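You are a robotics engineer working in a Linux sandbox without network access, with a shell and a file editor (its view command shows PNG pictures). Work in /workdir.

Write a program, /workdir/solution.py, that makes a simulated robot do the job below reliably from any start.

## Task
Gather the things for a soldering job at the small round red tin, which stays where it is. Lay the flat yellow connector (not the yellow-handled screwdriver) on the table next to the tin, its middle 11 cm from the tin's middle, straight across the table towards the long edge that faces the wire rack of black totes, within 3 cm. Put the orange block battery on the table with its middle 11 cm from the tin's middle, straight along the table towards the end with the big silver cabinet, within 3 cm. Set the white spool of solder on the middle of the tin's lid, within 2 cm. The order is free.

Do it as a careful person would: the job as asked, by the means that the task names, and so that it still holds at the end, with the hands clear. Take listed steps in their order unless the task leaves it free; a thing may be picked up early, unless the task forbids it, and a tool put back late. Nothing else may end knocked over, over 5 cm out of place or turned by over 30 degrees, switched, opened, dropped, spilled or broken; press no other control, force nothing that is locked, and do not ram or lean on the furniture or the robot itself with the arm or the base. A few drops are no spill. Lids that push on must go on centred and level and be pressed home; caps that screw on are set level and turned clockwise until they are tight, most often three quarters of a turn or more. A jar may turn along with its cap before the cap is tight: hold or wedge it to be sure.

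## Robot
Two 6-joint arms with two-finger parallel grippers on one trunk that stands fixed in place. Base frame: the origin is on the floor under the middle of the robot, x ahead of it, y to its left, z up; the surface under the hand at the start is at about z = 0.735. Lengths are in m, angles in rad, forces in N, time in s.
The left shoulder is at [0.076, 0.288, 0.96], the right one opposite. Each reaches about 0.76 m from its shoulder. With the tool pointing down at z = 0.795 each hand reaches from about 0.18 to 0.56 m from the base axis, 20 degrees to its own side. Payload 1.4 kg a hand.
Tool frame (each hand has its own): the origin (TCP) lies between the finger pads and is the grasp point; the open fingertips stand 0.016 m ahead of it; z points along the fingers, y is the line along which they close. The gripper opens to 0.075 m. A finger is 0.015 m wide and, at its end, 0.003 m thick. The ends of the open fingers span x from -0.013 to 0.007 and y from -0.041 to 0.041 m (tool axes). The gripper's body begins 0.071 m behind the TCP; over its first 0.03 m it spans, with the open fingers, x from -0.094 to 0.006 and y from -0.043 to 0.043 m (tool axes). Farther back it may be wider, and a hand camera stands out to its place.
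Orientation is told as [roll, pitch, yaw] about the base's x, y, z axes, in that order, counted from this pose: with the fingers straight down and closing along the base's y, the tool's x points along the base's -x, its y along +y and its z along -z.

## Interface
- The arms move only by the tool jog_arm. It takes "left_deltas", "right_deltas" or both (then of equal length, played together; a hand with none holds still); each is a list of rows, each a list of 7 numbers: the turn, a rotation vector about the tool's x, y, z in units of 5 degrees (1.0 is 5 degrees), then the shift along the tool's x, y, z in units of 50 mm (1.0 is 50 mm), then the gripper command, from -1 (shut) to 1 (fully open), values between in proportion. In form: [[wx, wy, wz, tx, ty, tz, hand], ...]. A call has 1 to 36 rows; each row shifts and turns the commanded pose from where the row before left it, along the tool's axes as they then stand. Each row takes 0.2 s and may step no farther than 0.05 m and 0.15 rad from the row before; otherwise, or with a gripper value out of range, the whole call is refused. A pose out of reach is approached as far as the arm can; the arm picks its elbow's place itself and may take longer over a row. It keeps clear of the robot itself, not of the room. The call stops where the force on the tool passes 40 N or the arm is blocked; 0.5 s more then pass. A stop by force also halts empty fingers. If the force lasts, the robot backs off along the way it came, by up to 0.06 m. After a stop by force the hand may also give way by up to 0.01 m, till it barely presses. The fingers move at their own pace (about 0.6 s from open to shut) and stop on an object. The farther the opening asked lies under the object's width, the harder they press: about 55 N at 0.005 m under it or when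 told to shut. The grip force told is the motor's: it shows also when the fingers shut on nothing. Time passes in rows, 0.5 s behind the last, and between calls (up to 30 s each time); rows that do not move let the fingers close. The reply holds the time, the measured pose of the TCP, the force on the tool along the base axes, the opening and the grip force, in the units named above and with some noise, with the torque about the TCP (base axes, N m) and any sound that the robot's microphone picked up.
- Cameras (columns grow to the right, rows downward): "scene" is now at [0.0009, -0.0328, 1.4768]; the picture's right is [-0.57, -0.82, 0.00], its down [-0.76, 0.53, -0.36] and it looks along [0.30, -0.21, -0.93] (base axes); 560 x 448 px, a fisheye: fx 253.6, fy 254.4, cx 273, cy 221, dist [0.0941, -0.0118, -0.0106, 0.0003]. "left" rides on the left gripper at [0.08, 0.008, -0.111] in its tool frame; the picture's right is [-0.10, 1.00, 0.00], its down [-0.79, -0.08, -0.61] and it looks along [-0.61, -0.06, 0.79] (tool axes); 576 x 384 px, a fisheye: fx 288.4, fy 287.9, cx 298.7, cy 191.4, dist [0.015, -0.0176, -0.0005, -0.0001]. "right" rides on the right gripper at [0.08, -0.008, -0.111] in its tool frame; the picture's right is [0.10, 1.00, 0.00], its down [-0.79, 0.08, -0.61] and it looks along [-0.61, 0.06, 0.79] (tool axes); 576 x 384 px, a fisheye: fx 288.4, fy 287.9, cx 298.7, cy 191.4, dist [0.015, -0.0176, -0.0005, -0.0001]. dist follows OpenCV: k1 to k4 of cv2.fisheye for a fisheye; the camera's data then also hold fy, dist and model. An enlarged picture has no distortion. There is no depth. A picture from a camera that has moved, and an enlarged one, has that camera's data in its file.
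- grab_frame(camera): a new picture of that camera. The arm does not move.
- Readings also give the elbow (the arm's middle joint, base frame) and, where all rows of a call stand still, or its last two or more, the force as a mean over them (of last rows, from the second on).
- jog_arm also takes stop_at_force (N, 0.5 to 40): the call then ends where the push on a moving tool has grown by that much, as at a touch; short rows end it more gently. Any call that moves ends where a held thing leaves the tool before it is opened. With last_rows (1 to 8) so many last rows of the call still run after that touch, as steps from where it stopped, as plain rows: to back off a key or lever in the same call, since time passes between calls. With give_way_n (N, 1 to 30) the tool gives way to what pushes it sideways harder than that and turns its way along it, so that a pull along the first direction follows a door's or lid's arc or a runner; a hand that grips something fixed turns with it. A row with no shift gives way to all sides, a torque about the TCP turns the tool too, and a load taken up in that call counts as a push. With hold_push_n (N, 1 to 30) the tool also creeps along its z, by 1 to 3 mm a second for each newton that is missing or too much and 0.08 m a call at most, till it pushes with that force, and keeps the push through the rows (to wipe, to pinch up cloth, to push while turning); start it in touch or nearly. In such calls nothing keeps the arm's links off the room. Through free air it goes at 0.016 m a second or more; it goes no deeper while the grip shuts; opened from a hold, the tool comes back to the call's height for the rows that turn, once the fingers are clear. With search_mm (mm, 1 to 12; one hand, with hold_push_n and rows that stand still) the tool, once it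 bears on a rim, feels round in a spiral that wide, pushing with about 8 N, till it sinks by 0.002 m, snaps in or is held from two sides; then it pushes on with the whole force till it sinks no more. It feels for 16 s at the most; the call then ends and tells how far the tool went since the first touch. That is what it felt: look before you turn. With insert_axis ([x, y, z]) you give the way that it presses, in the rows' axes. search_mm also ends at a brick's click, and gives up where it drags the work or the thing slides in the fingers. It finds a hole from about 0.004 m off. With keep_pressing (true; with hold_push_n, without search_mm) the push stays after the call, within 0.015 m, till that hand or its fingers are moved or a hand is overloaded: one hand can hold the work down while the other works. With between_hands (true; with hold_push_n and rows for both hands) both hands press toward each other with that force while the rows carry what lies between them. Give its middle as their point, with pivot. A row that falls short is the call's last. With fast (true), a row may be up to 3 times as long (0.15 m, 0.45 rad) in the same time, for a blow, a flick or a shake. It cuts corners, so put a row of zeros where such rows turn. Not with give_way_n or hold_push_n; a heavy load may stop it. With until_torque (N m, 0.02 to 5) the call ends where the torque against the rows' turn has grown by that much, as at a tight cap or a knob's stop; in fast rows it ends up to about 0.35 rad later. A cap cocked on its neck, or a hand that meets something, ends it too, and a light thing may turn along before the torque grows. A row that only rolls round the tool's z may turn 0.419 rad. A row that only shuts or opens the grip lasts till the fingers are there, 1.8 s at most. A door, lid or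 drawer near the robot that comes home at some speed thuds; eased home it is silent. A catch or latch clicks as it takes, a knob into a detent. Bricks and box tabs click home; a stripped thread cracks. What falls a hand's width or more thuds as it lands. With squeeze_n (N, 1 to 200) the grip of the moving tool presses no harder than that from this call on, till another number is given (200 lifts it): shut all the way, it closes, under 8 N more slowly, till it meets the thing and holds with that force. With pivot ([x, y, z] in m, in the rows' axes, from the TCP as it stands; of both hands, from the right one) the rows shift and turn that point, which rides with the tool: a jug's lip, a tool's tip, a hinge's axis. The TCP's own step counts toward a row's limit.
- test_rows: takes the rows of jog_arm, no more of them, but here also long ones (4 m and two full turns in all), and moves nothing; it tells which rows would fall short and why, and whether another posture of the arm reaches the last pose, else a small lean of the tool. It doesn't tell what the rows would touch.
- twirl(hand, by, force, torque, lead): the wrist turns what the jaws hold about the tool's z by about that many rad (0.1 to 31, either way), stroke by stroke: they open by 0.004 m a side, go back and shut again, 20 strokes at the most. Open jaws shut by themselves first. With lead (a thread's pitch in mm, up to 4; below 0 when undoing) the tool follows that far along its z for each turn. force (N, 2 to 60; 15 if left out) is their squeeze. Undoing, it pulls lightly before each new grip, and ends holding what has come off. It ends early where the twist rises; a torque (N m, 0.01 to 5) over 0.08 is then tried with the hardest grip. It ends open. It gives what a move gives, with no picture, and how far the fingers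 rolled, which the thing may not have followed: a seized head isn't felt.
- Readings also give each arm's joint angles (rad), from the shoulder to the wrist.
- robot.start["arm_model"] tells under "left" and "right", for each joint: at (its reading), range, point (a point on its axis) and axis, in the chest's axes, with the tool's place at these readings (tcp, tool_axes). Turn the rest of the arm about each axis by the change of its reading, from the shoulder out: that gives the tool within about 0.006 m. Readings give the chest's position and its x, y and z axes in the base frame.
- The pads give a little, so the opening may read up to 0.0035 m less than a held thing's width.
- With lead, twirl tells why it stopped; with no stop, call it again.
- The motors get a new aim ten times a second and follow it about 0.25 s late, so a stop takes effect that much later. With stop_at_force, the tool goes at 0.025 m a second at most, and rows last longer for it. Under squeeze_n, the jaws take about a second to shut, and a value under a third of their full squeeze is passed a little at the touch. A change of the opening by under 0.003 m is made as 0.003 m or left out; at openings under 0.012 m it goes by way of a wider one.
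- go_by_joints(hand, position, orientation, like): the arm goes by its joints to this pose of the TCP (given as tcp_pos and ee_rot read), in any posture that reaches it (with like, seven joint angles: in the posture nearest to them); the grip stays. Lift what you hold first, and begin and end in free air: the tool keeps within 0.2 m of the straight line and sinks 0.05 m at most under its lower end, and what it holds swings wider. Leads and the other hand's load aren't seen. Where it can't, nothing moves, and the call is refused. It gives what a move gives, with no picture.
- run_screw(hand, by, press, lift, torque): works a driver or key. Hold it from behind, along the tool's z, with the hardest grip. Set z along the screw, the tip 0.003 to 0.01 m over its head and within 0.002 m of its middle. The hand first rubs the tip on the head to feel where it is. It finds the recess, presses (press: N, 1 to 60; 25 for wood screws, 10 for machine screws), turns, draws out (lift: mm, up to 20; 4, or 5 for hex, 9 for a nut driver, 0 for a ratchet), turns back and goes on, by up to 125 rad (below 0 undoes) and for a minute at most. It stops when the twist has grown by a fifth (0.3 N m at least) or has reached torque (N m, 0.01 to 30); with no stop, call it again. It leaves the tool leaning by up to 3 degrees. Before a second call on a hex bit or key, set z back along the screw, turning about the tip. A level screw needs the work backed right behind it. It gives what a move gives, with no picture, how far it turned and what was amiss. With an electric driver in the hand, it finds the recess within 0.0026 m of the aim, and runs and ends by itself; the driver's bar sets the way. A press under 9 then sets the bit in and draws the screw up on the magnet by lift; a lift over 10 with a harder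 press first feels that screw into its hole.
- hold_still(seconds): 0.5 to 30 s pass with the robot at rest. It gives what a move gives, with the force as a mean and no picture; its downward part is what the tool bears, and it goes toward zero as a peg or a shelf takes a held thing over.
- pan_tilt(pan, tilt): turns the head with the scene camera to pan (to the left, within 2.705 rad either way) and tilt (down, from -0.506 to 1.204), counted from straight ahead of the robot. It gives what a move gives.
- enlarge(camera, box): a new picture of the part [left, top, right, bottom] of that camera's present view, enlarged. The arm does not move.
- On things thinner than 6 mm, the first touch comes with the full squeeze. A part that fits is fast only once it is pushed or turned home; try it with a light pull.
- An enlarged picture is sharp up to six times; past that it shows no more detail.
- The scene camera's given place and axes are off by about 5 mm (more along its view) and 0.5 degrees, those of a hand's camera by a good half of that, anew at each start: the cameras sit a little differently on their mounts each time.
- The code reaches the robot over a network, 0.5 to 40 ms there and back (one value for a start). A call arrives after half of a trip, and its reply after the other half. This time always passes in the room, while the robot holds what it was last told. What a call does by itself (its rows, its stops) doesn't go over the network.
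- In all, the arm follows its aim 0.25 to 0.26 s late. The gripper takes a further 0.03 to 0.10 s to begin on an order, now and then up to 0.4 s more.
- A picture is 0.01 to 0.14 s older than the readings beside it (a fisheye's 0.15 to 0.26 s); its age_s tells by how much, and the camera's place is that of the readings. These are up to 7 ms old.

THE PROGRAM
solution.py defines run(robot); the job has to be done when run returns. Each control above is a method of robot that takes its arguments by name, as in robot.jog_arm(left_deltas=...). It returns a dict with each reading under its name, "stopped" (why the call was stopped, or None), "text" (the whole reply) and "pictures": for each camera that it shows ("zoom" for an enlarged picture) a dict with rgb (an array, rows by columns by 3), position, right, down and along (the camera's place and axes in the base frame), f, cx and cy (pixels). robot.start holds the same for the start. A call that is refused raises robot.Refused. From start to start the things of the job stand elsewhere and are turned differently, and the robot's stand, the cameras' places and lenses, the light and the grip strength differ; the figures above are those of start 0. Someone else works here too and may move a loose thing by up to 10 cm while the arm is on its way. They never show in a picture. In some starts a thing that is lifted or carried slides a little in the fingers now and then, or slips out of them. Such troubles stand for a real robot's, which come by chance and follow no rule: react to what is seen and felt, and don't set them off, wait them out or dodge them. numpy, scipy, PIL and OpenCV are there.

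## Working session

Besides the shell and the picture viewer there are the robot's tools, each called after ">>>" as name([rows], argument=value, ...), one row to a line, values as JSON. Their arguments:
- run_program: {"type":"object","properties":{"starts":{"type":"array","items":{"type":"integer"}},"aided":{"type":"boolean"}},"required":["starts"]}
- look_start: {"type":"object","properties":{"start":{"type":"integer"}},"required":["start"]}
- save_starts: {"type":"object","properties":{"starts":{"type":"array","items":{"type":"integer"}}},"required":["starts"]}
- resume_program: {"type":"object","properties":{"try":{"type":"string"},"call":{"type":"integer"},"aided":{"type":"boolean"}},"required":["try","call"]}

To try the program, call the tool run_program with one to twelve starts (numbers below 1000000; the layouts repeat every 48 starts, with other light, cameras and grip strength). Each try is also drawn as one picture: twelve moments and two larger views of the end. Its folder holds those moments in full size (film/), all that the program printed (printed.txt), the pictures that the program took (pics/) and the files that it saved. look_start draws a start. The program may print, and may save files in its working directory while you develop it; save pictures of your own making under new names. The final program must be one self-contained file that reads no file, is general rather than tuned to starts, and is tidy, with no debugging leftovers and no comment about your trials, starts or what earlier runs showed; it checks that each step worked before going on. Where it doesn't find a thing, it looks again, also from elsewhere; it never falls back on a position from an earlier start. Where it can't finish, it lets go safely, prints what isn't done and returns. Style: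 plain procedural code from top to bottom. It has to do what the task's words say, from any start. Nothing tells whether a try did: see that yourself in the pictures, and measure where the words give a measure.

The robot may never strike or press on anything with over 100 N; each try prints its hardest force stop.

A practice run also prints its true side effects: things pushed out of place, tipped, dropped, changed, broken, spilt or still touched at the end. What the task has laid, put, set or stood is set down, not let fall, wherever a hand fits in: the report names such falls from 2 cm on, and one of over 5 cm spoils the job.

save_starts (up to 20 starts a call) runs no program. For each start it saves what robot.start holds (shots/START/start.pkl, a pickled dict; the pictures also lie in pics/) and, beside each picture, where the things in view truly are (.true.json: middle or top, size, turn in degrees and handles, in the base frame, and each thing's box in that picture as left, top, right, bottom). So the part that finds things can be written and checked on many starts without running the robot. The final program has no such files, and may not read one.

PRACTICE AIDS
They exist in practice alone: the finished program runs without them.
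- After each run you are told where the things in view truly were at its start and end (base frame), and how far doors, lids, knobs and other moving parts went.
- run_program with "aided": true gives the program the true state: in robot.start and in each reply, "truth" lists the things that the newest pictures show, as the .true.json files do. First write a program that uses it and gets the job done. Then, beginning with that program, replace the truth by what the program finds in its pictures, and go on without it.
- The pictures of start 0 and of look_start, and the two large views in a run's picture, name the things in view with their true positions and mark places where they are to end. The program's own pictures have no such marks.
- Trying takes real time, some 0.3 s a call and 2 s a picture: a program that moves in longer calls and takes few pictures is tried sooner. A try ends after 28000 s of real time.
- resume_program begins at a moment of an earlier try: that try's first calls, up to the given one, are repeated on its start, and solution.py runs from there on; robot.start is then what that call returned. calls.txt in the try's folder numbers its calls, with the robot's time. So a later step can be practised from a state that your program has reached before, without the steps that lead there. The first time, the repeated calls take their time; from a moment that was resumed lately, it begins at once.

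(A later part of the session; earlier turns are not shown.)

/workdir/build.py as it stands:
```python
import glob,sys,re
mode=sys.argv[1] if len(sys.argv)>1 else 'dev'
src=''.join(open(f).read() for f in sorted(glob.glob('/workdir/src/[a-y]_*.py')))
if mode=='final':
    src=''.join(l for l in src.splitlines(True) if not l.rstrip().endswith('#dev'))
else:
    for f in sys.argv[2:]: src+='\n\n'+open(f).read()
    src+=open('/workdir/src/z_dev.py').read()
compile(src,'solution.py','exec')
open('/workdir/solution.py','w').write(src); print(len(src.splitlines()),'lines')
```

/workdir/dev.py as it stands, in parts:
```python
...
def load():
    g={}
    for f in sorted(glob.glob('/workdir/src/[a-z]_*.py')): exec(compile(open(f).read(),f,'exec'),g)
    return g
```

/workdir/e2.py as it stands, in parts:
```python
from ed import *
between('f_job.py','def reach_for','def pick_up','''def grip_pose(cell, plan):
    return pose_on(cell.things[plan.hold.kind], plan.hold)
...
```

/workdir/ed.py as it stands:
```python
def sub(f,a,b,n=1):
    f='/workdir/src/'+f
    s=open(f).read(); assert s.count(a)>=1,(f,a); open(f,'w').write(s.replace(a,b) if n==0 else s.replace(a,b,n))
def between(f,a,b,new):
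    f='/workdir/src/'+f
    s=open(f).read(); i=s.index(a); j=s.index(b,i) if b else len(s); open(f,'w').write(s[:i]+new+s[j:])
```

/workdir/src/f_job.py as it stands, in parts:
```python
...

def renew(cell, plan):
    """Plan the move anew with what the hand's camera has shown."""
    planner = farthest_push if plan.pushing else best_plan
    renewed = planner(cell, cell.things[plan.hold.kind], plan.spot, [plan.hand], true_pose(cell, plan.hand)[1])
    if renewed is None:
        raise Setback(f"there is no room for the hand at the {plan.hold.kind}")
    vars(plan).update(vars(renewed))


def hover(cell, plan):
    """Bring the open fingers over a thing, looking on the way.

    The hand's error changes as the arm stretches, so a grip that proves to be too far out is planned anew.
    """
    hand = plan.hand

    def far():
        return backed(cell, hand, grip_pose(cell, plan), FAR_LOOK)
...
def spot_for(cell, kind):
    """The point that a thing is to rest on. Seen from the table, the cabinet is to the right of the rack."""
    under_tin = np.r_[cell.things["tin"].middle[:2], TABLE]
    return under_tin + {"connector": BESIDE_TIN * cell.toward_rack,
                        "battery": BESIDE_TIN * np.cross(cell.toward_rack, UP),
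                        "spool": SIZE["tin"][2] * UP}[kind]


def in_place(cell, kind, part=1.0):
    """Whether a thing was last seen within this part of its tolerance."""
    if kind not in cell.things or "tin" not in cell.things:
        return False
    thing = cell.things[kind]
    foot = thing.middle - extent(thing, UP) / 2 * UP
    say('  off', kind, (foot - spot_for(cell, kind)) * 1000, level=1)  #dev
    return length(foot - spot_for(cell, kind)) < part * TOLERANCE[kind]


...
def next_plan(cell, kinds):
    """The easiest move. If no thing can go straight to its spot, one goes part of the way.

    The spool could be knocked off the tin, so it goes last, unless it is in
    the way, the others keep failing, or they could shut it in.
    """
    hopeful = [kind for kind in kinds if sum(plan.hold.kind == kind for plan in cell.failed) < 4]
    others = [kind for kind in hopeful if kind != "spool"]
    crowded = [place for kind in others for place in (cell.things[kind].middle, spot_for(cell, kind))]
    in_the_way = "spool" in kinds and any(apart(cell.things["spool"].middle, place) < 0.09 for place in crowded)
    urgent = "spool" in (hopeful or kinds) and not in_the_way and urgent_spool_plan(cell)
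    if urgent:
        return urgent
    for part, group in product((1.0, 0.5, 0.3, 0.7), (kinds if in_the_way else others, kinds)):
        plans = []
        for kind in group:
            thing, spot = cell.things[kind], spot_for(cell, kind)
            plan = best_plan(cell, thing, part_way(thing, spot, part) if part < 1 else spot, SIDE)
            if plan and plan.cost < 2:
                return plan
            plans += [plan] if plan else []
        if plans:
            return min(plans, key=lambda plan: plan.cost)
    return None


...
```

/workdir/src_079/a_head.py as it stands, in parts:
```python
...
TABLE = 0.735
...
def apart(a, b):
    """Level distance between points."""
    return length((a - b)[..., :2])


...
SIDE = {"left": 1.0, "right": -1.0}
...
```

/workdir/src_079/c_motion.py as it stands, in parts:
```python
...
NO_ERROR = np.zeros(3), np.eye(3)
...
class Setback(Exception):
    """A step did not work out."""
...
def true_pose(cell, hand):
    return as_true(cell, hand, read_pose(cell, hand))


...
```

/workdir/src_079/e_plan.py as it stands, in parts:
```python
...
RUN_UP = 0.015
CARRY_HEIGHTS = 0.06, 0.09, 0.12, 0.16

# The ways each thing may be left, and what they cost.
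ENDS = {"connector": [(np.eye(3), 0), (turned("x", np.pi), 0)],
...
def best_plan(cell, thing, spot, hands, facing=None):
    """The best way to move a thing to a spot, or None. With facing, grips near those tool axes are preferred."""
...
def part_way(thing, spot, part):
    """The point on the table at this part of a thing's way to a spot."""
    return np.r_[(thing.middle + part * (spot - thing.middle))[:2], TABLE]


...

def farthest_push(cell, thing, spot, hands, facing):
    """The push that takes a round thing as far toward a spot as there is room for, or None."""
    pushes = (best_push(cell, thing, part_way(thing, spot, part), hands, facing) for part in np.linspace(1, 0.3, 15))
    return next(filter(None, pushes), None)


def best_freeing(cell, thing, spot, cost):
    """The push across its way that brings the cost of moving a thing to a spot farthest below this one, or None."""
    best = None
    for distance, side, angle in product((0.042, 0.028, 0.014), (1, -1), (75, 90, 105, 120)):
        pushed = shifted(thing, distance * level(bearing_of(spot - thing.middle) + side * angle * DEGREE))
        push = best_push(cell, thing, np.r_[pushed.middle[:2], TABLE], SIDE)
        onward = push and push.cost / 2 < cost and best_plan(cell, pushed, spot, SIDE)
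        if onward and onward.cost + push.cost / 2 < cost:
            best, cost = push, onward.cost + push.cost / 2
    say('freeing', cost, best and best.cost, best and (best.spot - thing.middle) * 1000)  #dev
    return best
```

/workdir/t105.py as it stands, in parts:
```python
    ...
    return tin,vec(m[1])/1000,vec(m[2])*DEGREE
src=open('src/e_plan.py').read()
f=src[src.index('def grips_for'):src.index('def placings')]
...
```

>>> run_program(starts=[383,384,386,389,391,392,393,394,395,397,398,399])

```text
start 383: the program ran to its end; ended at 341 s after 232 calls; force stops 0; side effects: none; picture: runs/079_start383/film.png
truly, at the start (base frame, m): thermocouple connector middle [0.765, 0.118, 0.746], turned -104.0 degrees; work table top [0.59, -0.1, 0.735], turned -90.0 degrees; block battery middle [0.504, 0.082, 0.759], turned 8.0 degrees; solder spool middle [0.213, -0.099, 0.75], turned 116.0 degrees; flux tin lid middle [0.41, 0.0, 0.788], turned -90.0 degrees; flux tin middle [0.41, 0.0, 0.763], turned -90.0 degrees; rubber grommet middle [0.379, 0.375, 0.738], turned -90.0 degrees; power adapter middle [0.606, 0.152, 0.749], turned 60.0 degrees; data plug middle [0.526, 0.335, 0.739], turned -90.0 degrees; splice connector middle [0.325, 0.42, 0.74], turned -70.0 degrees; stepper motor middle [0.63, 0.045, 0.764], turned -80.0 degrees; motor connector middle [0.525, -0.214, 0.745], turned -90.0 degrees; usb cable middle [0.461, 0.425, 0.737]; usb plug middle [0.658, 0.21, 0.738], turned -80.0 degrees; laptop lid middle [0.408, 0.567, 0.871], turned to 107.0 degrees (shut 0.0, open 135.0)
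truly, at the end (base frame, m): thermocouple connector middle [0.537, -0.008, 0.746], turned -154.0 degrees; work table top [0.59, -0.1, 0.735], turned -90.0 degrees; block battery middle [0.42, -0.109, 0.759], turned 13.0 degrees; solder spool middle [0.412, -0.001, 0.81], turned 77.0 degrees; flux tin lid middle [0.41, 0.0, 0.788], turned -90.0 degrees
truly, parts that move: laptop lid turns from 0 (shut) to 135 (open) degrees: 107 at the start, 107 to 107 on the way, 107 at the end; carton lid turns from 0 (shut) to 150 (open) degrees: -0 at the start, -0 to -0 on the way, -0 at the end
The connector, the battery and the spool are in place.

start 384: the program ran to its end; ended at 368 s after 226 calls; force stops 0; side effects: none; picture: runs/079_start384/film.png
truly, at the start (base frame, m): thermocouple connector middle [0.714, -0.005, 0.746], turned -104.0 degrees; work table top [0.59, -0.2, 0.735], turned -90.0 degrees; block battery middle [0.45, -0.018, 0.759], turned 42.0 degrees; solder spool middle [0.308, -0.093, 0.75], turned -155.0 degrees; flux tin lid middle [0.41, -0.1, 0.788], turned -90.0 degrees; flux tin middle [0.41, -0.1, 0.763], turned -90.0 degrees; rubber grommet middle [0.379, 0.275, 0.738], turned -90.0 degrees; motor connector middle [0.525, -0.314, 0.745], turned -90.0 degrees; splice connector middle [0.325, 0.32, 0.74], turned -70.0 degrees; data plug middle [0.526, 0.235, 0.739], turned -90.0 degrees; usb cable middle [0.461, 0.325, 0.737]; power adapter middle [0.606, 0.052, 0.749], turned 60.0 degrees; stepper motor middle [0.63, -0.055, 0.764], turned -80.0 degrees; laptop lid middle [0.408, 0.467, 0.871], turned to 107.0 degrees (shut 0.0, open 135.0); usb plug middle [0.658, 0.11, 0.738], turned -80.0 degrees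; blower rotor middle [0.225, 0.442, 1.144], turned to 0.0 degrees (shut 0.0, open 360.0)
truly, at the end (base frame, m): thermocouple connector middle [0.525, -0.101, 0.746], turned -151.0 degrees; work table top [0.59, -0.2, 0.735], turned -90.0 degrees; block battery middle [0.409, -0.21, 0.759], turned 39.0 degrees; solder spool middle [0.41, -0.1, 0.81], turned -154.0 degrees; flux tin lid middle [0.41, -0.1, 0.788], turned -90.0 degrees; blower rotor middle [0.225, 0.442, 1.144], turned to 0.0 degrees (shut 0.0, open 360.0)
truly, parts that move: laptop lid turns from 0 (shut) to 135 (open) degrees: 107 at the start, 107 to 107 on the way, 107 at the end; blower rotor turns from 0 (shut) to 360 (open) degrees: 0 at the start, 0 to 0 on the way, 0 at the end; carton lid turns from 0 (shut) to 150 (open) degrees: -0 at the start, -0 to -0 on the way, -0 at the end
The connector, the battery and the spool are in place.

start 386: the program ran to its end; ended at 367 s after 238 calls; force stops 0; side effects: none; picture: runs/079_start386/film.png
truly, at the start (base frame, m): thermocouple connector middle [0.723, 0.197, 0.746], turned -104.0 degrees; work table top [0.59, -0.1, 0.735], turned -90.0 degrees; block battery middle [0.457, 0.195, 0.759], turned -137.0 degrees; solder spool middle [0.182, -0.064, 0.75], turned -10.0 degrees; flux tin lid middle [0.41, 0.0, 0.788], turned -90.0 degrees; flux tin middle [0.41, 0.0, 0.763], turned -90.0 degrees; motor connector middle [0.525, -0.214, 0.745], turned -90.0 degrees; rubber grommet middle [0.379, 0.375, 0.738], turned -90.0 degrees; data plug middle [0.526, 0.335, 0.739], turned -90.0 degrees; power adapter middle [0.606, 0.152, 0.749], turned 60.0 degrees; splice connector middle [0.325,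 0.42, 0.74], turned -70.0 degrees; usb cable middle [0.461, 0.425, 0.737]; stepper motor middle [0.63, 0.045, 0.764], turned -80.0 degrees; usb plug middle [0.658, 0.21, 0.738], turned -80.0 degrees; screwdriver middle [0.639, -0.303, 0.747], turned -160.0 degrees; laptop lid middle [0.408, 0.567, 0.871], turned to 107.0 degrees (shut 0.0, open 135.0)
truly, at the end (base frame, m): thermocouple connector middle [0.524, -0.01, 0.746], turned -161.0 degrees; work table top [0.59, -0.1, 0.735], turned -90.0 degrees; block battery middle [0.416, -0.104, 0.759], turned -144.0 degrees; solder spool middle [0.406, -0.009, 0.81], turned 46.0 degrees; flux tin lid middle [0.41, 0.0, 0.788], turned -90.0 degrees
truly, parts that move: laptop lid turns from 0 (shut) to 135 (open) degrees: 107 at the start, 107 to 107 on the way, 107 at the end; blower rotor turns from 0 (shut) to 360 (open) degrees: 0 at the start, 0 to 0 on the way, 0 at the end; carton lid turns from 0 (shut) to 150 (open) degrees: -0 at the start, -0 to -0 on the way, -0 at the end
The connector, the battery and the spool are in place.

start 389: the program ran to its end; ended at 354 s after 224 calls; force stops 0; side effects: none; picture: runs/079_start389/film.png
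truly, at the start (base frame, m): thermocouple connector middle [0.523, 0.549, 0.746], turned -59.0 degrees; work table top [0.559, 0.276, 0.735], turned -45.0 degrees; block battery middle [0.252, 0.29, 0.759], turned -155.0 degrees; solder spool middle [0.33, 0.121, 0.75], turned 50.0 degrees; flux tin lid middle [0.361, 0.219, 0.788], turned -45.0 degrees; data plug middle [0.206, 0.538, 0.739], turned -45.0 degrees; usb cable middle [0.096, 0.555, 0.737]; laptop lid middle [-0.042, 0.618, 0.871], turned to 107.0 degrees (shut 0.0, open 135.0); laptop middle [0.074, 0.722, 0.744], turned -48.0 degrees; usb plug middle [0.387, 0.543, 0.738], turned -35.0 degrees; flux tin middle [0.361, 0.219, 0.763], turned -45.0 degrees; power adapter middle [0.391, 0.465, 0.749], turned 105.0 degrees; motor connector middle [0.593, 0.149, 0.745], turned -45.0 degrees; stepper motor middle [0.484, 0.407, 0.764], turned -35.0 degrees; blower rotor middle [-0.153, 0.472, 1.144], turned to 0.0 degrees (shut 0.0, open 360.0); blower stand middle [-0.214, 0.478, 0.948], turned -45.0 degrees
truly, at the end (base frame, m): thermocouple connector middle [0.445, 0.298, 0.746], turned -66.0 degrees; work table top [0.559, 0.276, 0.735], turned -45.0 degrees; block battery middle [0.44, 0.143, 0.759], turned -159.0 degrees; solder spool middle [0.362, 0.217, 0.81], turned 51.0 degrees; flux tin lid middle [0.361, 0.219, 0.788], turned -45.0 degrees
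truly, parts that move: laptop lid turns from 0 (shut) to 135 (open) degrees: 107 at the start, 107 to 107 on the way, 107 at the end; blower rotor turns from 0 (shut) to 360 (open) degrees: 0 at the start, 0 to 0 on the way, 0 at the end; carton lid turns from 0 (shut) to 150 (open) degrees: -0 at the start, -0 to -0 on the way, -0 at the end
The connector, the battery and the spool are in place.

start 391: the program ran to its end; ended at 333 s after 217 calls; force stops 0; side effects: none; picture: runs/079_start391/film.png
truly, at the start (base frame, m): thermocouple connector middle [0.491, 0.586, 0.746], turned -59.0 degrees; work table top [0.523, 0.311, 0.735], turned -45.0 degrees; block battery middle [0.235, 0.294, 0.759], turned -79.0 degrees; solder spool middle [0.272, 0.052, 0.75], turned 175.0 degrees; flux tin lid middle [0.325, 0.255, 0.788], turned -45.0 degrees; data plug middle [0.17, 0.573, 0.739], turned -45.0 degrees; flux tin middle [0.325, 0.255, 0.763], turned -45.0 degrees; usb cable middle [0.061, 0.591, 0.737]; rubber grommet middle [0.038, 0.498, 0.738], turned -45.0 degrees; laptop lid middle [-0.077, 0.654, 0.871], turned to 107.0 degrees (shut 0.0, open 135.0); power adapter middle [0.356, 0.5, 0.749], turned 105.0 degrees; splice connector middle [-0.032, 0.491, 0.74], turned -25.0 degrees; usb plug middle [0.351, 0.579, 0.738], turned -35.0 degrees; laptop middle [0.038, 0.758, 0.744], turned -48.0 degrees; motor connector middle [0.558, 0.185, 0.745], turned -45.0 degrees; blower rotor middle [-0.189, 0.507, 1.144], turned to 0.0 degrees (shut 0.0, open 360.0)
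truly, at the end (base frame, m): thermocouple connector middle [0.409, 0.334, 0.746], turned -63.0 degrees; work table top [0.523, 0.311, 0.735], turned -45.0 degrees; block battery middle [0.403, 0.179, 0.759], turned -78.0 degrees; solder spool middle [0.33, 0.253, 0.81], turned 172.0 degrees; flux tin lid middle [0.325, 0.255, 0.788], turned -45.0 degrees
truly, parts that move: laptop lid turns from 0 (shut) to 135 (open) degrees: 107 at the start, 107 to 107 on the way, 107 at the end; blower rotor turns from 0 (shut) to 360 (open) degrees: 0 at the start, 0 to 0 on the way, 0 at the end; carton lid turns from 0 (shut) to 150 (open) degrees: -0 at the start, -0 to -0 on the way, -0 at the end
The connector, the battery and the spool are in place.

start 392: the program ran to its end; ended at 324 s after 214 calls; force stops 0; side effects: none; picture: runs/079_start392/film.png
truly, at the start (base frame, m): thermocouple connector middle [0.515, 0.612, 0.746], turned -59.0 degrees; work table top [0.594, 0.311, 0.735], turned -45.0 degrees; block battery middle [0.366, 0.345, 0.759], turned -73.0 degrees; solder spool middle [0.441, 0.082, 0.75], turned 79.0 degrees; flux tin lid middle [0.396, 0.255, 0.788], turned -45.0 degrees; laptop lid middle [-0.006, 0.654, 0.871], turned to 107.0 degrees (shut 0.0, open 135.0); usb cable middle [0.131, 0.591, 0.737]; data plug middle [0.241, 0.573, 0.739], turned -45.0 degrees; blower rotor middle [-0.118, 0.507, 1.144], turned to 0.0 degrees (shut 0.0, open 360.0); flux tin middle [0.396, 0.255, 0.763], turned -45.0 degrees; laptop middle [0.109, 0.758, 0.744], turned -48.0 degrees; power adapter middle [0.427, 0.5, 0.749], turned 105.0 degrees; usb plug middle [0.422, 0.579, 0.738], turned -35.0 degrees; blower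 stand middle [-0.178, 0.513, 0.948], turned -45.0 degrees; laptop power button middle [-0.066, 0.802, 0.754], slid to -0.0 (shut 0.0, open 0.002); motor connector middle [0.629, 0.185, 0.745], turned -45.0 degrees
truly, at the end (base frame, m): thermocouple connector middle [0.474, 0.329, 0.746], turned -63.0 degrees; work table top [0.594, 0.311, 0.735], turned -45.0 degrees; block battery middle [0.473, 0.176, 0.759], turned -71.0 degrees; solder spool middle [0.399, 0.255, 0.81], turned 81.0 degrees; flux tin lid middle [0.396, 0.255, 0.788], turned -45.0 degrees
truly, parts that move: laptop lid turns from 0 (shut) to 135 (open) degrees: 107 at the start, 107 to 107 on the way, 107 at the end; blower rotor turns from 0 (shut) to 360 (open) degrees: 0 at the start, 0 to 0 on the way, 0 at the end; laptop power button slides from 0 (shut) to 2 (open) mm: -0 at the start, -0 to -0 on the way, -0 at the end; carton lid turns from 0 (shut) to 150 (open) degrees: -0 at the start, -0 to -0 on the way, -0 at the end
The connector, the battery and the spool are in place.

start 393: the program ran to its end; ended at 334 s after 222 calls; force stops 0; side effects: none; picture: runs/079_start393/film.png
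truly, at the start (base frame, m): thermocouple connector middle [0.529, 0.553, 0.746], turned -59.0 degrees; work table top [0.559, 0.276, 0.735], turned -45.0 degrees; block battery middle [0.294, 0.252, 0.759], turned -137.0 degrees; solder spool middle [0.362, 0.03, 0.75], turned 154.0 degrees; flux tin lid middle [0.361, 0.219, 0.788], turned -45.0 degrees; data plug middle [0.206, 0.538, 0.739], turned -45.0 degrees; laptop lid middle [-0.042, 0.618, 0.871], turned to 107.0 degrees (shut 0.0, open 135.0); usb cable middle [0.096, 0.555, 0.737]; flux tin middle [0.361, 0.219, 0.763], turned -45.0 degrees; laptop middle [0.074, 0.722, 0.744], turned -48.0 degrees; usb plug middle [0.387, 0.543, 0.738], turned -35.0 degrees; power adapter middle [0.391, 0.465, 0.749], turned 105.0 degrees; blower rotor middle [-0.153, 0.472, 1.144], turned to 0.0 degrees (shut 0.0, open 360.0); motor connector middle [0.593, 0.149, 0.745], turned -45.0 degrees; blower stand middle [-0.214, 0.478, 0.948], turned -45.0 degrees; stepper motor middle [0.484, 0.407, 0.764], turned -35.0 degrees
truly, at the end (base frame, m): thermocouple connector middle [0.441, 0.299, 0.746], turned -58.0 degrees; work table top [0.559, 0.276, 0.735], turned -45.0 degrees; block battery middle [0.438, 0.142, 0.759], turned -139.0 degrees; solder spool middle [0.363, 0.219, 0.81], turned 155.0 degrees; flux tin lid middle [0.361, 0.219, 0.788], turned -45.0 degrees
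truly, parts that move: laptop lid turns from 0 (shut) to 135 (open) degrees: 107 at the start, 107 to 107 on the way, 107 at the end; blower rotor turns from 0 (shut) to 360 (open) degrees: 0 at the start, 0 to 0 on the way, 0 at the end; carton lid turns from 0 (shut) to 150 (open) degrees: -0 at the start, -0 to -0 on the way, -0 at the end
The connector, the battery and the spool are in place.

start 394: the program ran to its end; ended at 359 s after 232 calls; force stops 0; side effects: none; picture: runs/079_start394/film.png
truly, at the start (base frame, m): thermocouple connector middle [0.714, -0.014, 0.746], turned -104.0 degrees; work table top [0.59, -0.15, 0.735], turned -90.0 degrees; block battery middle [0.372, 0.121, 0.759], turned -66.0 degrees; solder spool middle [0.252, -0.073, 0.75], turned 20.0 degrees; flux tin lid middle [0.41, -0.05, 0.788], turned -90.0 degrees; flux tin middle [0.41, -0.05, 0.763], turned -90.0 degrees; rubber grommet middle [0.379, 0.325, 0.738], turned -90.0 degrees; motor connector middle [0.525, -0.264, 0.745], turned -90.0 degrees; data plug middle [0.526, 0.285, 0.739], turned -90.0 degrees; splice connector middle [0.325, 0.37, 0.74], turned -70.0 degrees; usb cable middle [0.461, 0.375, 0.737]; power adapter middle [0.606, 0.102, 0.749], turned 60.0 degrees; usb plug middle [0.658, 0.16, 0.738], turned -80.0 degrees; laptop lid middle [0.408, 0.517, 0.871], turned to 107.0 degrees (shut 0.0, open 135.0); stepper motor middle [0.63, -0.005, 0.764], turned -80.0 degrees; screwdriver middle [0.639, -0.353, 0.747], turned -160.0 degrees
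truly, at the end (base frame, m): thermocouple connector middle [0.523, -0.052, 0.746], turned -152.0 degrees; work table top [0.59, -0.15, 0.735], turned -90.0 degrees; block battery middle [0.414, -0.159, 0.759], turned -69.0 degrees; solder spool middle [0.41, -0.046, 0.81], turned 50.0 degrees; flux tin lid middle [0.41, -0.05, 0.788], turned -90.0 degrees
truly, parts that move: laptop lid turns from 0 (shut) to 135 (open) degrees: 107 at the start, 107 to 107 on the way, 107 at the end; blower rotor turns from 0 (shut) to 360 (open) degrees: 0 at the start, 0 to 0 on the way, 0 at the end; carton lid turns from 0 (shut) to 150 (open) degrees: -0 at the start, -0 to -0 on the way, -0 at the end
The connector, the battery and the spool are in place.

start 395: the program ran to its end; ended at 326 s after 218 calls; force stops 0; side effects: none; picture: runs/079_start395/film.png
truly, at the start (base frame, m): thermocouple connector middle [0.465, 0.654, 0.746], turned -59.0 degrees; work table top [0.523, 0.382, 0.735], turned -45.0 degrees; block battery middle [0.224, 0.422, 0.759], turned 68.0 degrees; solder spool middle [0.25, 0.1, 0.75], turned -80.0 degrees; flux tin lid middle [0.325, 0.325, 0.788], turned -45.0 degrees; data plug middle [0.17, 0.644, 0.739], turned -45.0 degrees; rubber grommet middle [0.038, 0.568, 0.738], turned -45.0 degrees; usb cable middle [0.061, 0.661, 0.737]; power adapter middle [0.356, 0.571, 0.749], turned 105.0 degrees; splice connector middle [-0.032, 0.562, 0.74], turned -25.0 degrees; laptop lid middle [-0.077, 0.724, 0.871], turned to 107.0 degrees (shut 0.0, open 135.0); flux tin middle [0.325, 0.325, 0.763], turned -45.0 degrees; usb plug middle [0.351, 0.649, 0.738], turned -35.0 degrees; blower rotor middle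 [-0.189, 0.578, 1.144], turned to 0.0 degrees (shut 0.0, open 360.0); stepper motor middle [0.449, 0.513, 0.764], turned -35.0 degrees; motor connector middle [0.558, 0.255, 0.745], turned -45.0 degrees
truly, at the end (base frame, m): thermocouple connector middle [0.413, 0.404, 0.746], turned -58.0 degrees; work table top [0.523, 0.382, 0.735], turned -45.0 degrees; block battery middle [0.403, 0.249, 0.759], turned 72.0 degrees; solder spool middle [0.326, 0.325, 0.81], turned -80.0 degrees; flux tin lid middle [0.325, 0.325, 0.788], turned -45.0 degrees
truly, parts that move: laptop lid turns from 0 (shut) to 135 (open) degrees: 107 at the start, 107 to 107 on the way, 107 at the end; blower rotor turns from 0 (shut) to 360 (open) degrees: 0 at the start, 0 to 0 on the way, 0 at the end; carton lid turns from 0 (shut) to 150 (open) degrees: -0 at the start, -0 to -0 on the way, -0 at the end
The connector, the battery and the spool are in place.

start 397: the program ran to its end; ended at 341 s after 232 calls; force stops 0; side effects: none; picture: runs/079_start397/film.png
truly, at the start (base frame, m): thermocouple connector middle [0.69, 0.518, 0.746], turned -59.0 degrees; work table top [0.735, 0.24, 0.735], turned -45.0 degrees; block battery middle [0.487, 0.21, 0.759], turned -61.0 degrees; solder spool middle [0.429, -0.066, 0.75], turned -140.0 degrees; flux tin lid middle [0.537, 0.184, 0.788], turned -45.0 degrees; laptop lid middle [0.135, 0.583, 0.871], turned to 107.0 degrees (shut 0.0, open 135.0); laptop middle [0.251, 0.687, 0.744], turned -48.0 degrees; usb cable middle [0.273, 0.52, 0.737]; data plug middle [0.382, 0.503, 0.739], turned -45.0 degrees; rubber grommet middle [0.25, 0.427, 0.738], turned -45.0 degrees; splice connector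 middle [0.18, 0.421, 0.74], turned -25.0 degrees; laptop power button middle [0.076, 0.731, 0.754], slid to -0.0 (shut 0.0, open 0.002); usb plug middle [0.05, 0.679, 0.738], turned 125.0 degrees; blower stand middle [-0.037, 0.443, 0.948], turned -45.0 degrees; blower rotor middle [0.023, 0.436, 1.144], turned to 0.0 degrees (shut 0.0, open 360.0); flux tin middle [0.537, 0.184, 0.763], turned -45.0 degrees
truly, at the end (base frame, m): thermocouple connector middle [0.625, 0.259, 0.746], turned -109.0 degrees; work table top [0.735, 0.24, 0.735], turned -45.0 degrees; block battery middle [0.621, 0.105, 0.759], turned -19.0 degrees; solder spool middle [0.54, 0.183, 0.81], turned -140.0 degrees; flux tin lid middle [0.538, 0.184, 0.788], turned -45.0 degrees
truly, parts that move: laptop lid turns from 0 (shut) to 135 (open) degrees: 107 at the start, 107 to 107 on the way, 107 at the end; laptop power button slides from 0 (shut) to 2 (open) mm: -0 at the start, -0 to -0 on the way, -0 at the end; blower rotor turns from 0 (shut) to 360 (open) degrees: 0 at the start, 0 to 0 on the way, 0 at the end; carton lid turns from 0 (shut) to 150 (open) degrees: -0 at the start, -0 to -0 on the way, -0 at the end
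The connector, the battery and the spool are in place.

start 398: the program ran to its end; ended at 411 s after 263 calls; force stops 0; side effects: none; picture: runs/079_start398/film.png
truly, at the start (base frame, m): thermocouple connector middle [0.707, 0.011, 0.746], turned -104.0 degrees; work table top [0.59, -0.15, 0.735], turned -90.0 degrees; block battery middle [0.363, 0.144, 0.759], turned 168.0 degrees; solder spool middle [0.297, -0.246, 0.75], turned -11.0 degrees; flux tin lid middle [0.41, -0.05, 0.788], turned -90.0 degrees; flux tin middle [0.41, -0.05, 0.763], turned -90.0 degrees; motor connector middle [0.525, -0.264, 0.745], turned -90.0 degrees; rubber grommet middle [0.379, 0.325, 0.738], turned -90.0 degrees; splice connector middle [0.325, 0.37, 0.74], turned -70.0 degrees; data plug middle [0.526, 0.285, 0.739], turned -90.0 degrees; power adapter middle [0.606, 0.102, 0.749], turned 60.0 degrees; usb cable middle [0.461, 0.375, 0.737]; stepper motor middle [0.63, -0.005, 0.764], turned -80.0 degrees; usb plug middle [0.658, 0.16, 0.738], turned -80.0 degrees; laptop lid middle [0.408, 0.517, 0.871], turned to 107.0 degrees (shut 0.0, open 135.0); screwdriver middle [0.639, -0.353, 0.747], turned -160.0 degrees
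truly, at the end (base frame, m): thermocouple connector middle [0.523, -0.054, 0.746], turned -142.0 degrees; work table top [0.59, -0.15, 0.735], turned -90.0 degrees; block battery middle [0.416, -0.159, 0.759], turned 160.0 degrees; solder spool middle [0.411, -0.047, 0.81], turned -9.0 degrees; flux tin lid middle [0.41, -0.05, 0.788], turned -90.0 degrees
truly, parts that move: laptop lid turns from 0 (shut) to 135 (open) degrees: 107 at the start, 107 to 107 on the way, 107 at the end; blower rotor turns from 0 (shut) to 360 (open) degrees: 0 at the start, 0 to 0 on the way, 0 at the end; carton lid turns from 0 (shut) to 150 (open) degrees: -0 at the start, -0 to -0 on the way, -0 at the end
Setback: the spool is not where it was.
The connector, the battery and the spool are in place.

start 399: the simulator could not run this start; take another
```

```bash
cd /workdir && python chk.py 079 && cmp solution.py final_079.py && echo same
```

```text
same
```

View /workdir/pics/a.jpg

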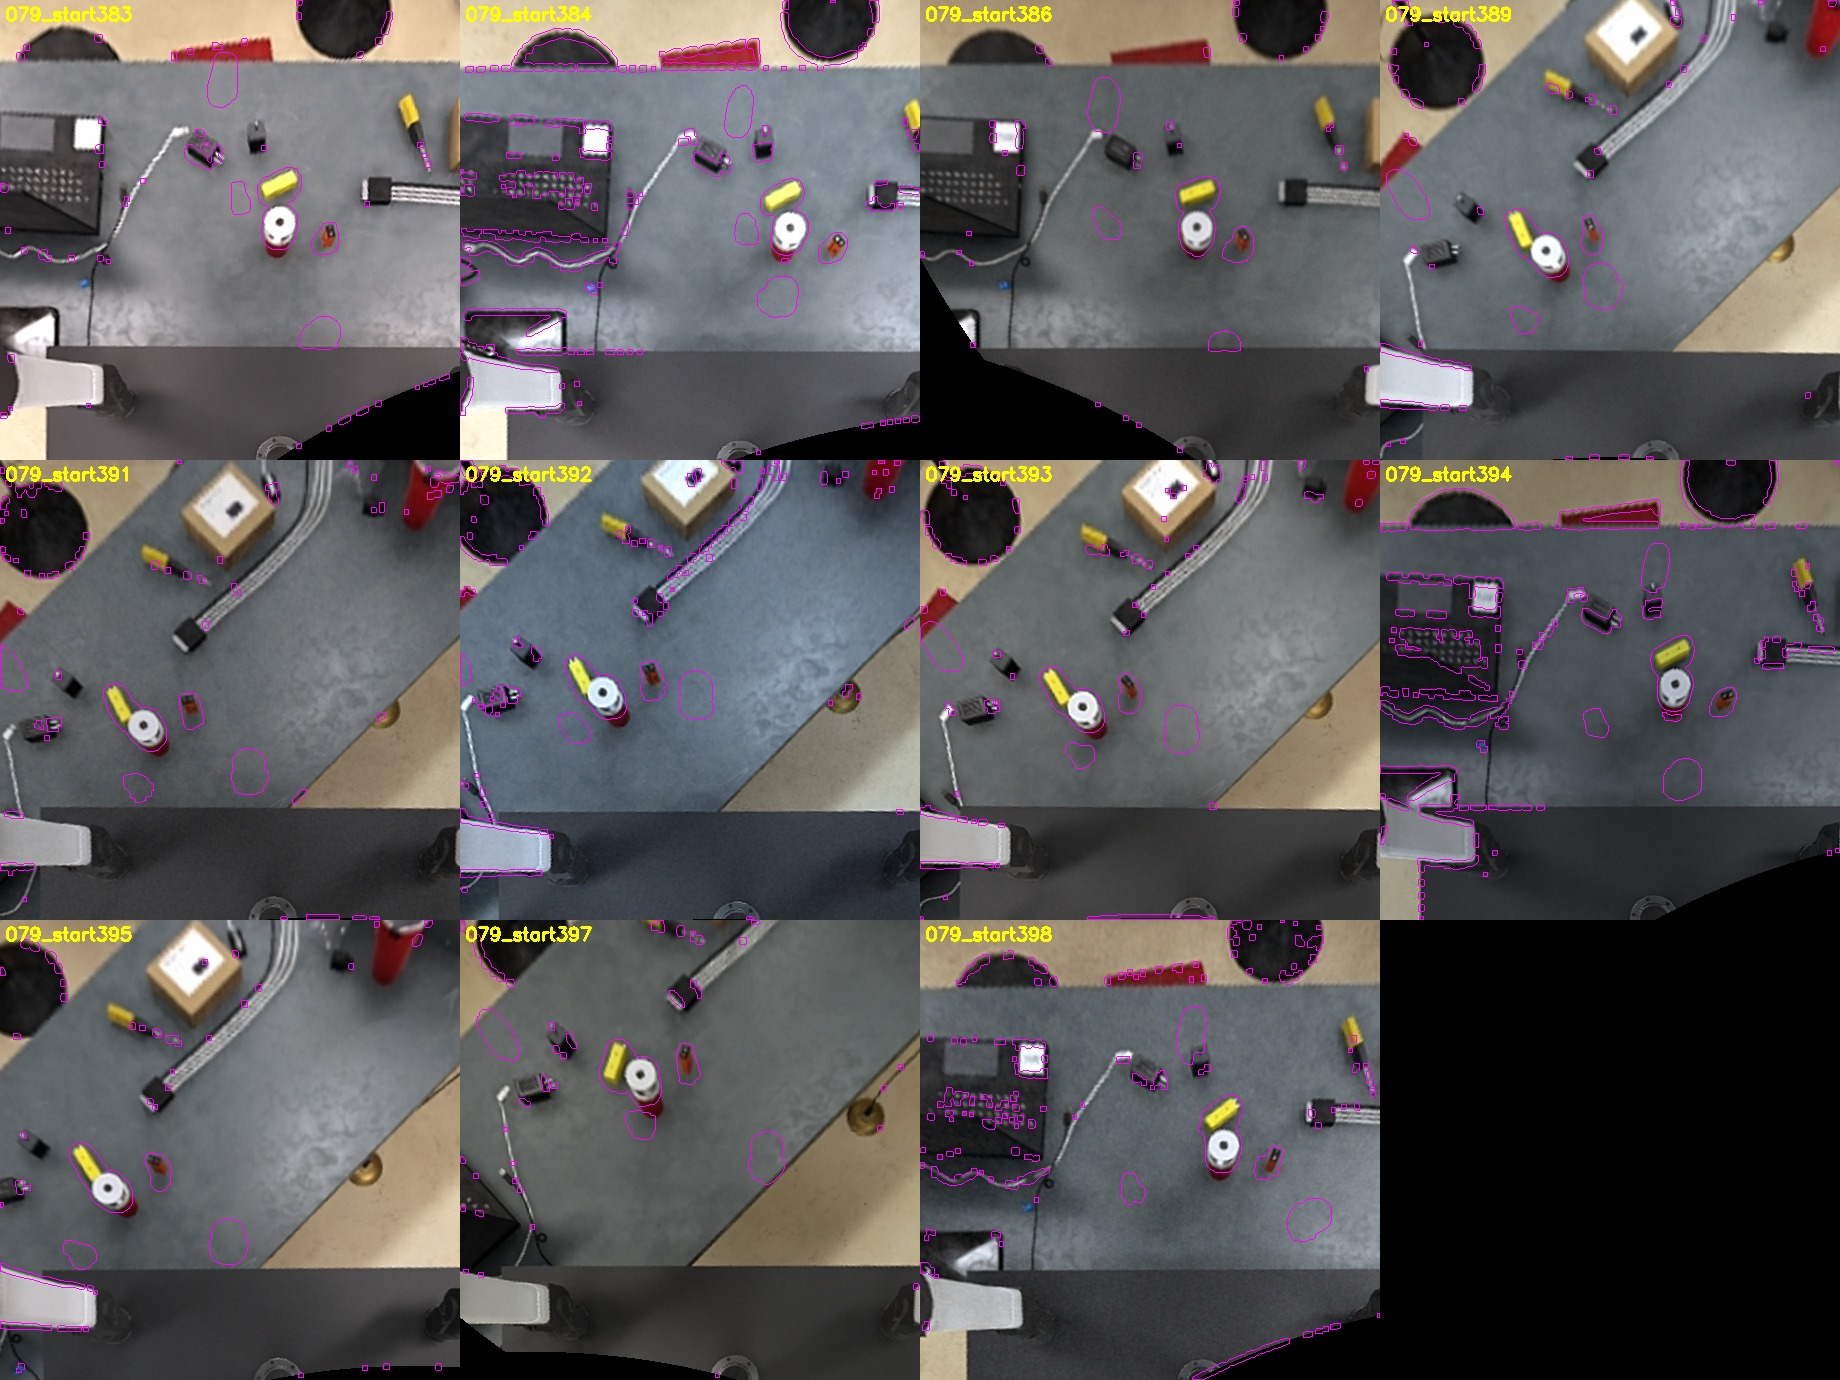

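>>> run_program(starts=[612,660])

```text
start 612: the program ran to its end; ended at 443 s after 274 calls; force stops 0; side effects: none; picture: runs/080_start612/film.png
truly, at the start (base frame, m): thermocouple connector middle [0.312, -0.072, 0.746], turned 76.0 degrees; work table top [0.46, 0.1, 0.735], turned 90.0 degrees; block battery middle [0.593, -0.176, 0.759], turned 103.0 degrees; solder spool middle [0.727, 0.005, 0.75], turned -162.0 degrees; flux tin lid middle [0.64, 0.0, 0.788], turned 90.0 degrees; usb plug middle [0.392, -0.211, 0.738], turned 100.0 degrees; power adapter middle [0.445, -0.152, 0.749], turned -120.0 degrees; screwdriver middle [0.411, 0.302, 0.747], turned 20.0 degrees; motor connector middle [0.525, 0.214, 0.745], turned 90.0 degrees; stepper motor middle [0.42, -0.045, 0.764], turned 100.0 degrees; data plug middle [0.524, -0.335, 0.739], turned 90.0 degrees; carton lid middle [0.426, 0.452, 0.77], turned to -0.0 degrees (shut 0.0, open 150.0); small carton middle [0.412, 0.452, 0.753], turned 90.0 degrees; flux tin middle [0.64, 0.0, 0.763], turned 90.0 degrees; usb cable middle [0.59, -0.425, 0.737]; rubber grommet middle [0.671, -0.375, 0.738], turned 90.0 degrees
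truly, at the end (base frame, m): thermocouple connector middle [0.526, 0.003, 0.746], turned 80.0 degrees; work table top [0.46, 0.1, 0.735], turned 90.0 degrees; block battery middle [0.645, 0.112, 0.759], turned 110.0 degrees; solder spool middle [0.643, -0.004, 0.81], turned -169.0 degrees; flux tin lid middle [0.64, 0.0, 0.788], turned 90.0 degrees
truly, parts that move: carton lid turns from 0 (shut) to 150 (open) degrees: -0 at the start, -0 to -0 on the way, -0 at the end; laptop lid turns from 0 (shut) to 135 (open) degrees: 107 at the start, 107 to 107 on the way, 107 at the end
The connector, the battery and the spool are in place.

start 660: the program ran to its end; ended at 815 s after 534 calls; force stops 0; side effects: none; picture: runs/080_start660/film.png
truly, at the start (base frame, m): thermocouple connector middle [0.312, -0.072, 0.746], turned 76.0 degrees; work table top [0.46, 0.1, 0.735], turned 90.0 degrees; block battery middle [0.593, -0.176, 0.759], turned 103.0 degrees; solder spool middle [0.727, 0.005, 0.75], turned -162.0 degrees; flux tin lid middle [0.64, 0.0, 0.788], turned 90.0 degrees; usb plug middle [0.392, -0.211, 0.738], turned 100.0 degrees; power adapter middle [0.445, -0.152, 0.749], turned -120.0 degrees; stepper motor middle [0.42, -0.045, 0.764], turned 100.0 degrees; data plug middle [0.524, -0.335, 0.739], turned 90.0 degrees; screwdriver middle [0.411, 0.302, 0.747], turned 20.0 degrees; flux tin middle [0.64, 0.0, 0.763], turned 90.0 degrees; motor connector middle [0.525, 0.214, 0.745], turned 90.0 degrees; usb cable middle [0.59, -0.425, 0.737]; rubber grommet middle [0.671, -0.375, 0.738], turned 90.0 degrees; laptop middle [0.487, -0.558, 0.744], turned 87.0 degrees
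truly, at the end (base frame, m): thermocouple connector middle [0.527, 0.002, 0.746], turned 70.0 degrees; work table top [0.46, 0.1, 0.735], turned 90.0 degrees; block battery middle [0.593, -0.176, 0.759], turned 103.0 degrees; solder spool middle [0.646, -0.005, 0.81], turned -157.0 degrees; flux tin lid middle [0.639, -0.001, 0.788], turned 90.0 degrees
truly, parts that move: carton lid turns from 0 (shut) to 150 (open) degrees: -0 at the start, -0 to -0 on the way, -0 at the end; laptop lid turns from 0 (shut) to 135 (open) degrees: 107 at the start, 107 to 107 on the way, 107 at the end
Setback: there is no room for the hand at the battery.
Setback: there is no room for the hand at the battery.
Setback: there is no room for the hand at the battery.
Setback: there is no room for the hand at the battery.
Setback: there is no room for the hand at the battery.
Setback: there is no room for the hand at the battery.
Setback: there is no room for the hand at the battery.
Setback: there is no room for the hand at the battery.
Setback: there is no room for the hand at the battery.
Setback: there is no room for the hand at the battery.
Setback: there is no room for the hand at the battery.
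Setback: there is no room for the hand at the battery.
Setback: there is no room for the hand at the battery.
Not done: battery.
```

```bash
cd /workdir && python - <<'EOF'
from ed import *
between('e_plan.py','def farthest_push','def best_freeing','')
sub('e_plan.py','''    """The point on the table at this part of a thing's way to a spot."""
    return np.r_[(thing.middle + part * (spot - thing.middle))[:2], TABLE]
''','''    """The spot itself, or the point on the table at this part of a thing's way to it."""
    return spot if part == 1 else np.r_[(thing.middle + part * (spot - thing.middle))[:2], TABLE]
''')
sub('e_plan.py','''CARRY_HEIGHTS = 0.06, 0.09, 0.12, 0.16
''','''CARRY_HEIGHTS = 0.06, 0.09, 0.12, 0.16
CARRY_PARTS, PUSH_PARTS = (1.0, 0.5, 0.3, 0.7), np.linspace(1, 0.3, 15)
''')
between('f_job.py','def renew','def hover','''def renew(cell, plan):
    """Plan the move anew with what the hand's camera has shown. If need be, the thing goes only part of the way."""
    thing, facing = cell.things[plan.hold.kind], true_pose(cell, plan.hand)[1]
    planner, parts = (best_push, PUSH_PARTS) if plan.pushing else (best_plan, CARRY_PARTS)
    for part in parts:
        renewed = planner(cell, thing, part_way(thing, plan.spot, part), [plan.hand], facing)
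        if renewed:
            vars(plan).update(vars(renewed))
            return
    raise Setback(f"there is no room for the hand at the {thing.kind}")


''')
sub('f_job.py','product((1.0, 0.5, 0.3, 0.7), (kinds','product(CARRY_PARTS, (kinds')
sub('f_job.py','''            thing, spot = cell.things[kind], spot_for(cell, kind)
            plan = best_plan(cell, thing, part_way(thing, spot, part) if part < 1 else spot, SIDE)
''','''            thing = cell.things[kind]
            plan = best_plan(cell, thing, part_way(thing, spot_for(cell, kind), part), SIDE)
''')
EOF
cat > t108.py <<'EOF'
import dev, numpy as np, pickle, time
from types import SimpleNamespace
G=dev.load(); globals().update(G)
d=pickle.load(open('runs/035_start132/cell.pkl','rb'))
for bias,err in (((0,0),(-.012,0)),((-.006,-.006),(-.016,-.012)),((0,0),(-.02,-.005))):
    cell=SimpleNamespace(**pickle.loads(pickle.dumps(d))); cell.failed=[]; cell.pushed=True
    off=np.r_[.64+bias[0],bias[1],0]-cell.things['tin'].middle*[1,1,0]; cell.clutter.corner=cell.clutter.corner+off
    for t in cell.things.values(): t.middle=t.middle+off
    T=cell.things; T['spool'].middle=spot_for(cell,'spool')+[0,0,.0155]; T['connector'].middle=spot_for(cell,'connector')+[0,0,.011]
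    cell.error={h:NO_ERROR for h in SIDE}; cell.usual_error=dict(cell.error)
    print('case',bias,err,T['battery'].middle)
    for k in range(6):
        p=next_plan(cell,['battery'])
        if not p: print('  none'); break
        print('  plan',p.hand,round(p.cost,1),np.round(p.spot,3))
        if p.hand=='right': cell.error['right']=(np.r_[err,0],np.eye(3))
        b=T['battery']; q=None
        for part in CARRY_PARTS:
            q=best_plan(cell,b,part_way(b,p.spot,part),[p.hand],p.grip[1])
            if q: break
        cell.error={h:NO_ERROR for h in SIDE}
        if not q: print('   setback'); cell.failed.append(p); continue
        print('   renewed',part,round(q.cost,1),np.round(q.spot,3))
        b.middle=q.spot+[0,0,.024]
        if apart(b.middle,spot_for(cell,'battery'))<.01: break
EOF
timeout 500 python t108.py
```

```text
case (0, 0) (-0.012, 0) [ 0.6 -0.2  0.8]
  plan right 4.5 [0.6 0.1 0.7]
   renewed 1.0 7.1 [0.6 0.1 0.7]
case (-0.006, -0.006) (-0.016, -0.012) [ 0.6 -0.2  0.8]
  plan right 3.7 [0.6 0.1 0.7]
   renewed 1.0 7.5 [0.6 0.1 0.7]
case (0, 0) (-0.02, -0.005) [ 0.6 -0.2  0.8]
  plan right 4.5 [0.6 0.1 0.7]
   renewed 0.5 4.3 [ 0.6 -0.   0.7]
  plan right 16.5 [0.6 0.1 0.7]
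   setback
  plan left 19.3 [0.6 0.1 0.7]
   renewed 1.0 19.3 [0.6 0.1 0.7]
```

```bash
cd /workdir && python - <<'EOF'
from ed import *
between('f_job.py','def renew','def hover','''def renew(cell, plan):
    """Plan the move anew with what the hand's camera has shown.

    If need be, a push ends where the room does, and a carried thing goes the easiest part of the way.
    """
    thing, facing, options = cell.things[plan.hold.kind], true_pose(cell, plan.hand)[1], []
    planner, parts = (best_push, PUSH_PARTS) if plan.pushing else (best_plan, CARRY_PARTS)
    for part in parts:
        renewed = planner(cell, thing, part_way(thing, plan.spot, part), [plan.hand], facing)
        options += [renewed] if renewed else []
        if renewed and (plan.pushing or part == 1):
            break
    if not options:
        raise Setback(f"there is no room for the hand at the {thing.kind}")
    vars(plan).update(vars(min(options, key=lambda option: option.cost)))


''')
EOF
cat > t108.py <<'EOF'
import dev, numpy as np, pickle, time
from types import SimpleNamespace
G=dev.load(); globals().update(G)
np.set_printoptions(precision=3)
d=pickle.load(open('runs/035_start132/cell.pkl','rb'))
for bias,err in (((0,0),(-.02,-.005)),((-.006,-.006),(-.026,-.012)),((.006,.006),(-.014,-.002))):
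    cell=SimpleNamespace(**pickle.loads(pickle.dumps(d))); cell.failed=[]; cell.pushed=True
    off=np.r_[.64+bias[0],bias[1],0]-cell.things['tin'].middle*[1,1,0]; cell.clutter.corner=cell.clutter.corner+off
    for t in cell.things.values(): t.middle=t.middle+off
    T=cell.things; T['spool'].middle=spot_for(cell,'spool')+[0,0,.0155]; T['connector'].middle=spot_for(cell,'connector')+[0,0,.011]
    cell.error={h:NO_ERROR for h in SIDE}; cell.usual_error=dict(cell.error)
    print('case',bias,err,T['battery'].middle)
    for k in range(6):
        b=T['battery']
        print('  each',[(h,(lambda p:p and round(float(p.cost),1))(best_plan(cell,b,spot_for(cell,'battery'),[h]))) for h in SIDE])
        p=next_plan(cell,['battery'])
        if not p: print('  none'); break
        print('  plan',p.hand,round(p.cost,1),p.spot)
        if p.hand=='right': cell.error['right']=(np.r_[err,0],np.eye(3))
        G['true_pose']=lambda c,h:p.grip
        try: renew(cell,p)
        except Setback: print('   setback'); cell.failed.append(p); continue
        finally: cell.error={h:NO_ERROR for h in SIDE}
        print('   renewed',round(p.cost,1),p.spot)
        b.middle=p.spot+[0,0,.024]
        if apart(b.middle,spot_for(cell,'battery'))<.01: break
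EOF
timeout 500 python t108.py
```

```text
case (0, 0) (-0.02, -0.005) [ 0.593 -0.178  0.759]
  each [('left', None), ('right', 4.5)]
  plan right 4.5 [0.64  0.11  0.735]
   renewed 1.0 [ 0.607 -0.091  0.735]
  each [('left', 5.0), ('right', None)]
  plan left 5.0 [0.64  0.11  0.735]
   renewed 5.0 [0.64  0.11  0.735]
case (-0.006, -0.006) (-0.026, -0.012) [ 0.587 -0.184  0.759]
  each [('left', None), ('right', 3.7)]
  plan right 3.7 [0.634 0.104 0.735]
   renewed 1.0 [ 0.601 -0.097  0.735]
  each [('left', 5.0), ('right', 10.9)]
  plan left 5.0 [0.634 0.104 0.735]
   renewed 5.0 [0.634 0.104 0.735]
case (0.006, 0.006) (-0.014, -0.002) [ 0.599 -0.172  0.759]
  each [('left', None), ('right', 7.0)]
  plan right 7.0 [0.646 0.116 0.735]
   renewed 1.0 [ 0.613 -0.085  0.735]
  each [('left', 5.0), ('right', None)]
  plan left 5.0 [0.646 0.116 0.735]
   renewed 5.0 [0.646 0.116 0.735]
```

```bash
cd /workdir && python build.py final && python unused.py && cp solution.py final_081.py && diff final_079.py solution.py
```

```text
1802 lines
unused ['run']
undefined set()
long []
[]
1086a1087
> CARRY_PARTS, PUSH_PARTS = (1.0, 0.5, 0.3, 0.7), np.linspace(1, 0.3, 15)
1328,1329c1329,1330
<     """The point on the table at this part of a thing's way to a spot."""
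<     return np.r_[(thing.middle + part * (spot - thing.middle))[:2], TABLE]
---
>     """The spot itself, or the point on the table at this part of a thing's way to it."""
>     return spot if part == 1 else np.r_[(thing.middle + part * (spot - thing.middle))[:2], TABLE]
1367,1372d1367
< def farthest_push(cell, thing, spot, hands, facing):
<     """The push that takes a round thing as far toward a spot as there is room for, or None."""
<     pushes = (best_push(cell, thing, part_way(thing, spot, part), hands, facing) for part in np.linspace(1, 0.3, 15))
<     return next(filter(None, pushes), None)
< 
< 
1523,1528c1518,1531
<     """Plan the move anew with what the hand's camera has shown."""
<     planner = farthest_push if plan.pushing else best_plan
<     renewed = planner(cell, cell.things[plan.hold.kind], plan.spot, [plan.hand], true_pose(cell, plan.hand)[1])
<     if renewed is None:
<         raise Setback(f"there is no room for the hand at the {plan.hold.kind}")
<     vars(plan).update(vars(renewed))
---
>     """Plan the move anew with what the hand's camera has shown.
> 
>     If need be, a push ends where the room does, and a carried thing goes the easiest part of the way.
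>     """
>     thing, facing, options = cell.things[plan.hold.kind], true_pose(cell, plan.hand)[1], []
>     planner, parts = (best_push, PUSH_PARTS) if plan.pushing else (best_plan, CARRY_PARTS)
>     for part in parts:
>         renewed = planner(cell, thing, part_way(thing, plan.spot, part), [plan.hand], facing)
>         options += [renewed] if renewed else []
>         if renewed and (plan.pushing or part == 1):
>             break
>     if not options:
>         raise Setback(f"there is no room for the hand at the {thing.kind}")
>     vars(plan).update(vars(min(options, key=lambda option: option.cost)))
1751c1754
<     for part, group in product((1.0, 0.5, 0.3, 0.7), (kinds if in_the_way else others, kinds)):
---
>     for part, group in product(CARRY_PARTS, (kinds if in_the_way else others, kinds)):
1754,1755c1757,1758
<             thing, spot = cell.things[kind], spot_for(cell, kind)
<             plan = best_plan(cell, thing, part_way(thing, spot, part) if part < 1 else spot, SIDE)
---
>             thing = cell.things[kind]
>             plan = best_plan(cell, thing, part_way(thing, spot_for(cell, kind), part), SIDE)
```

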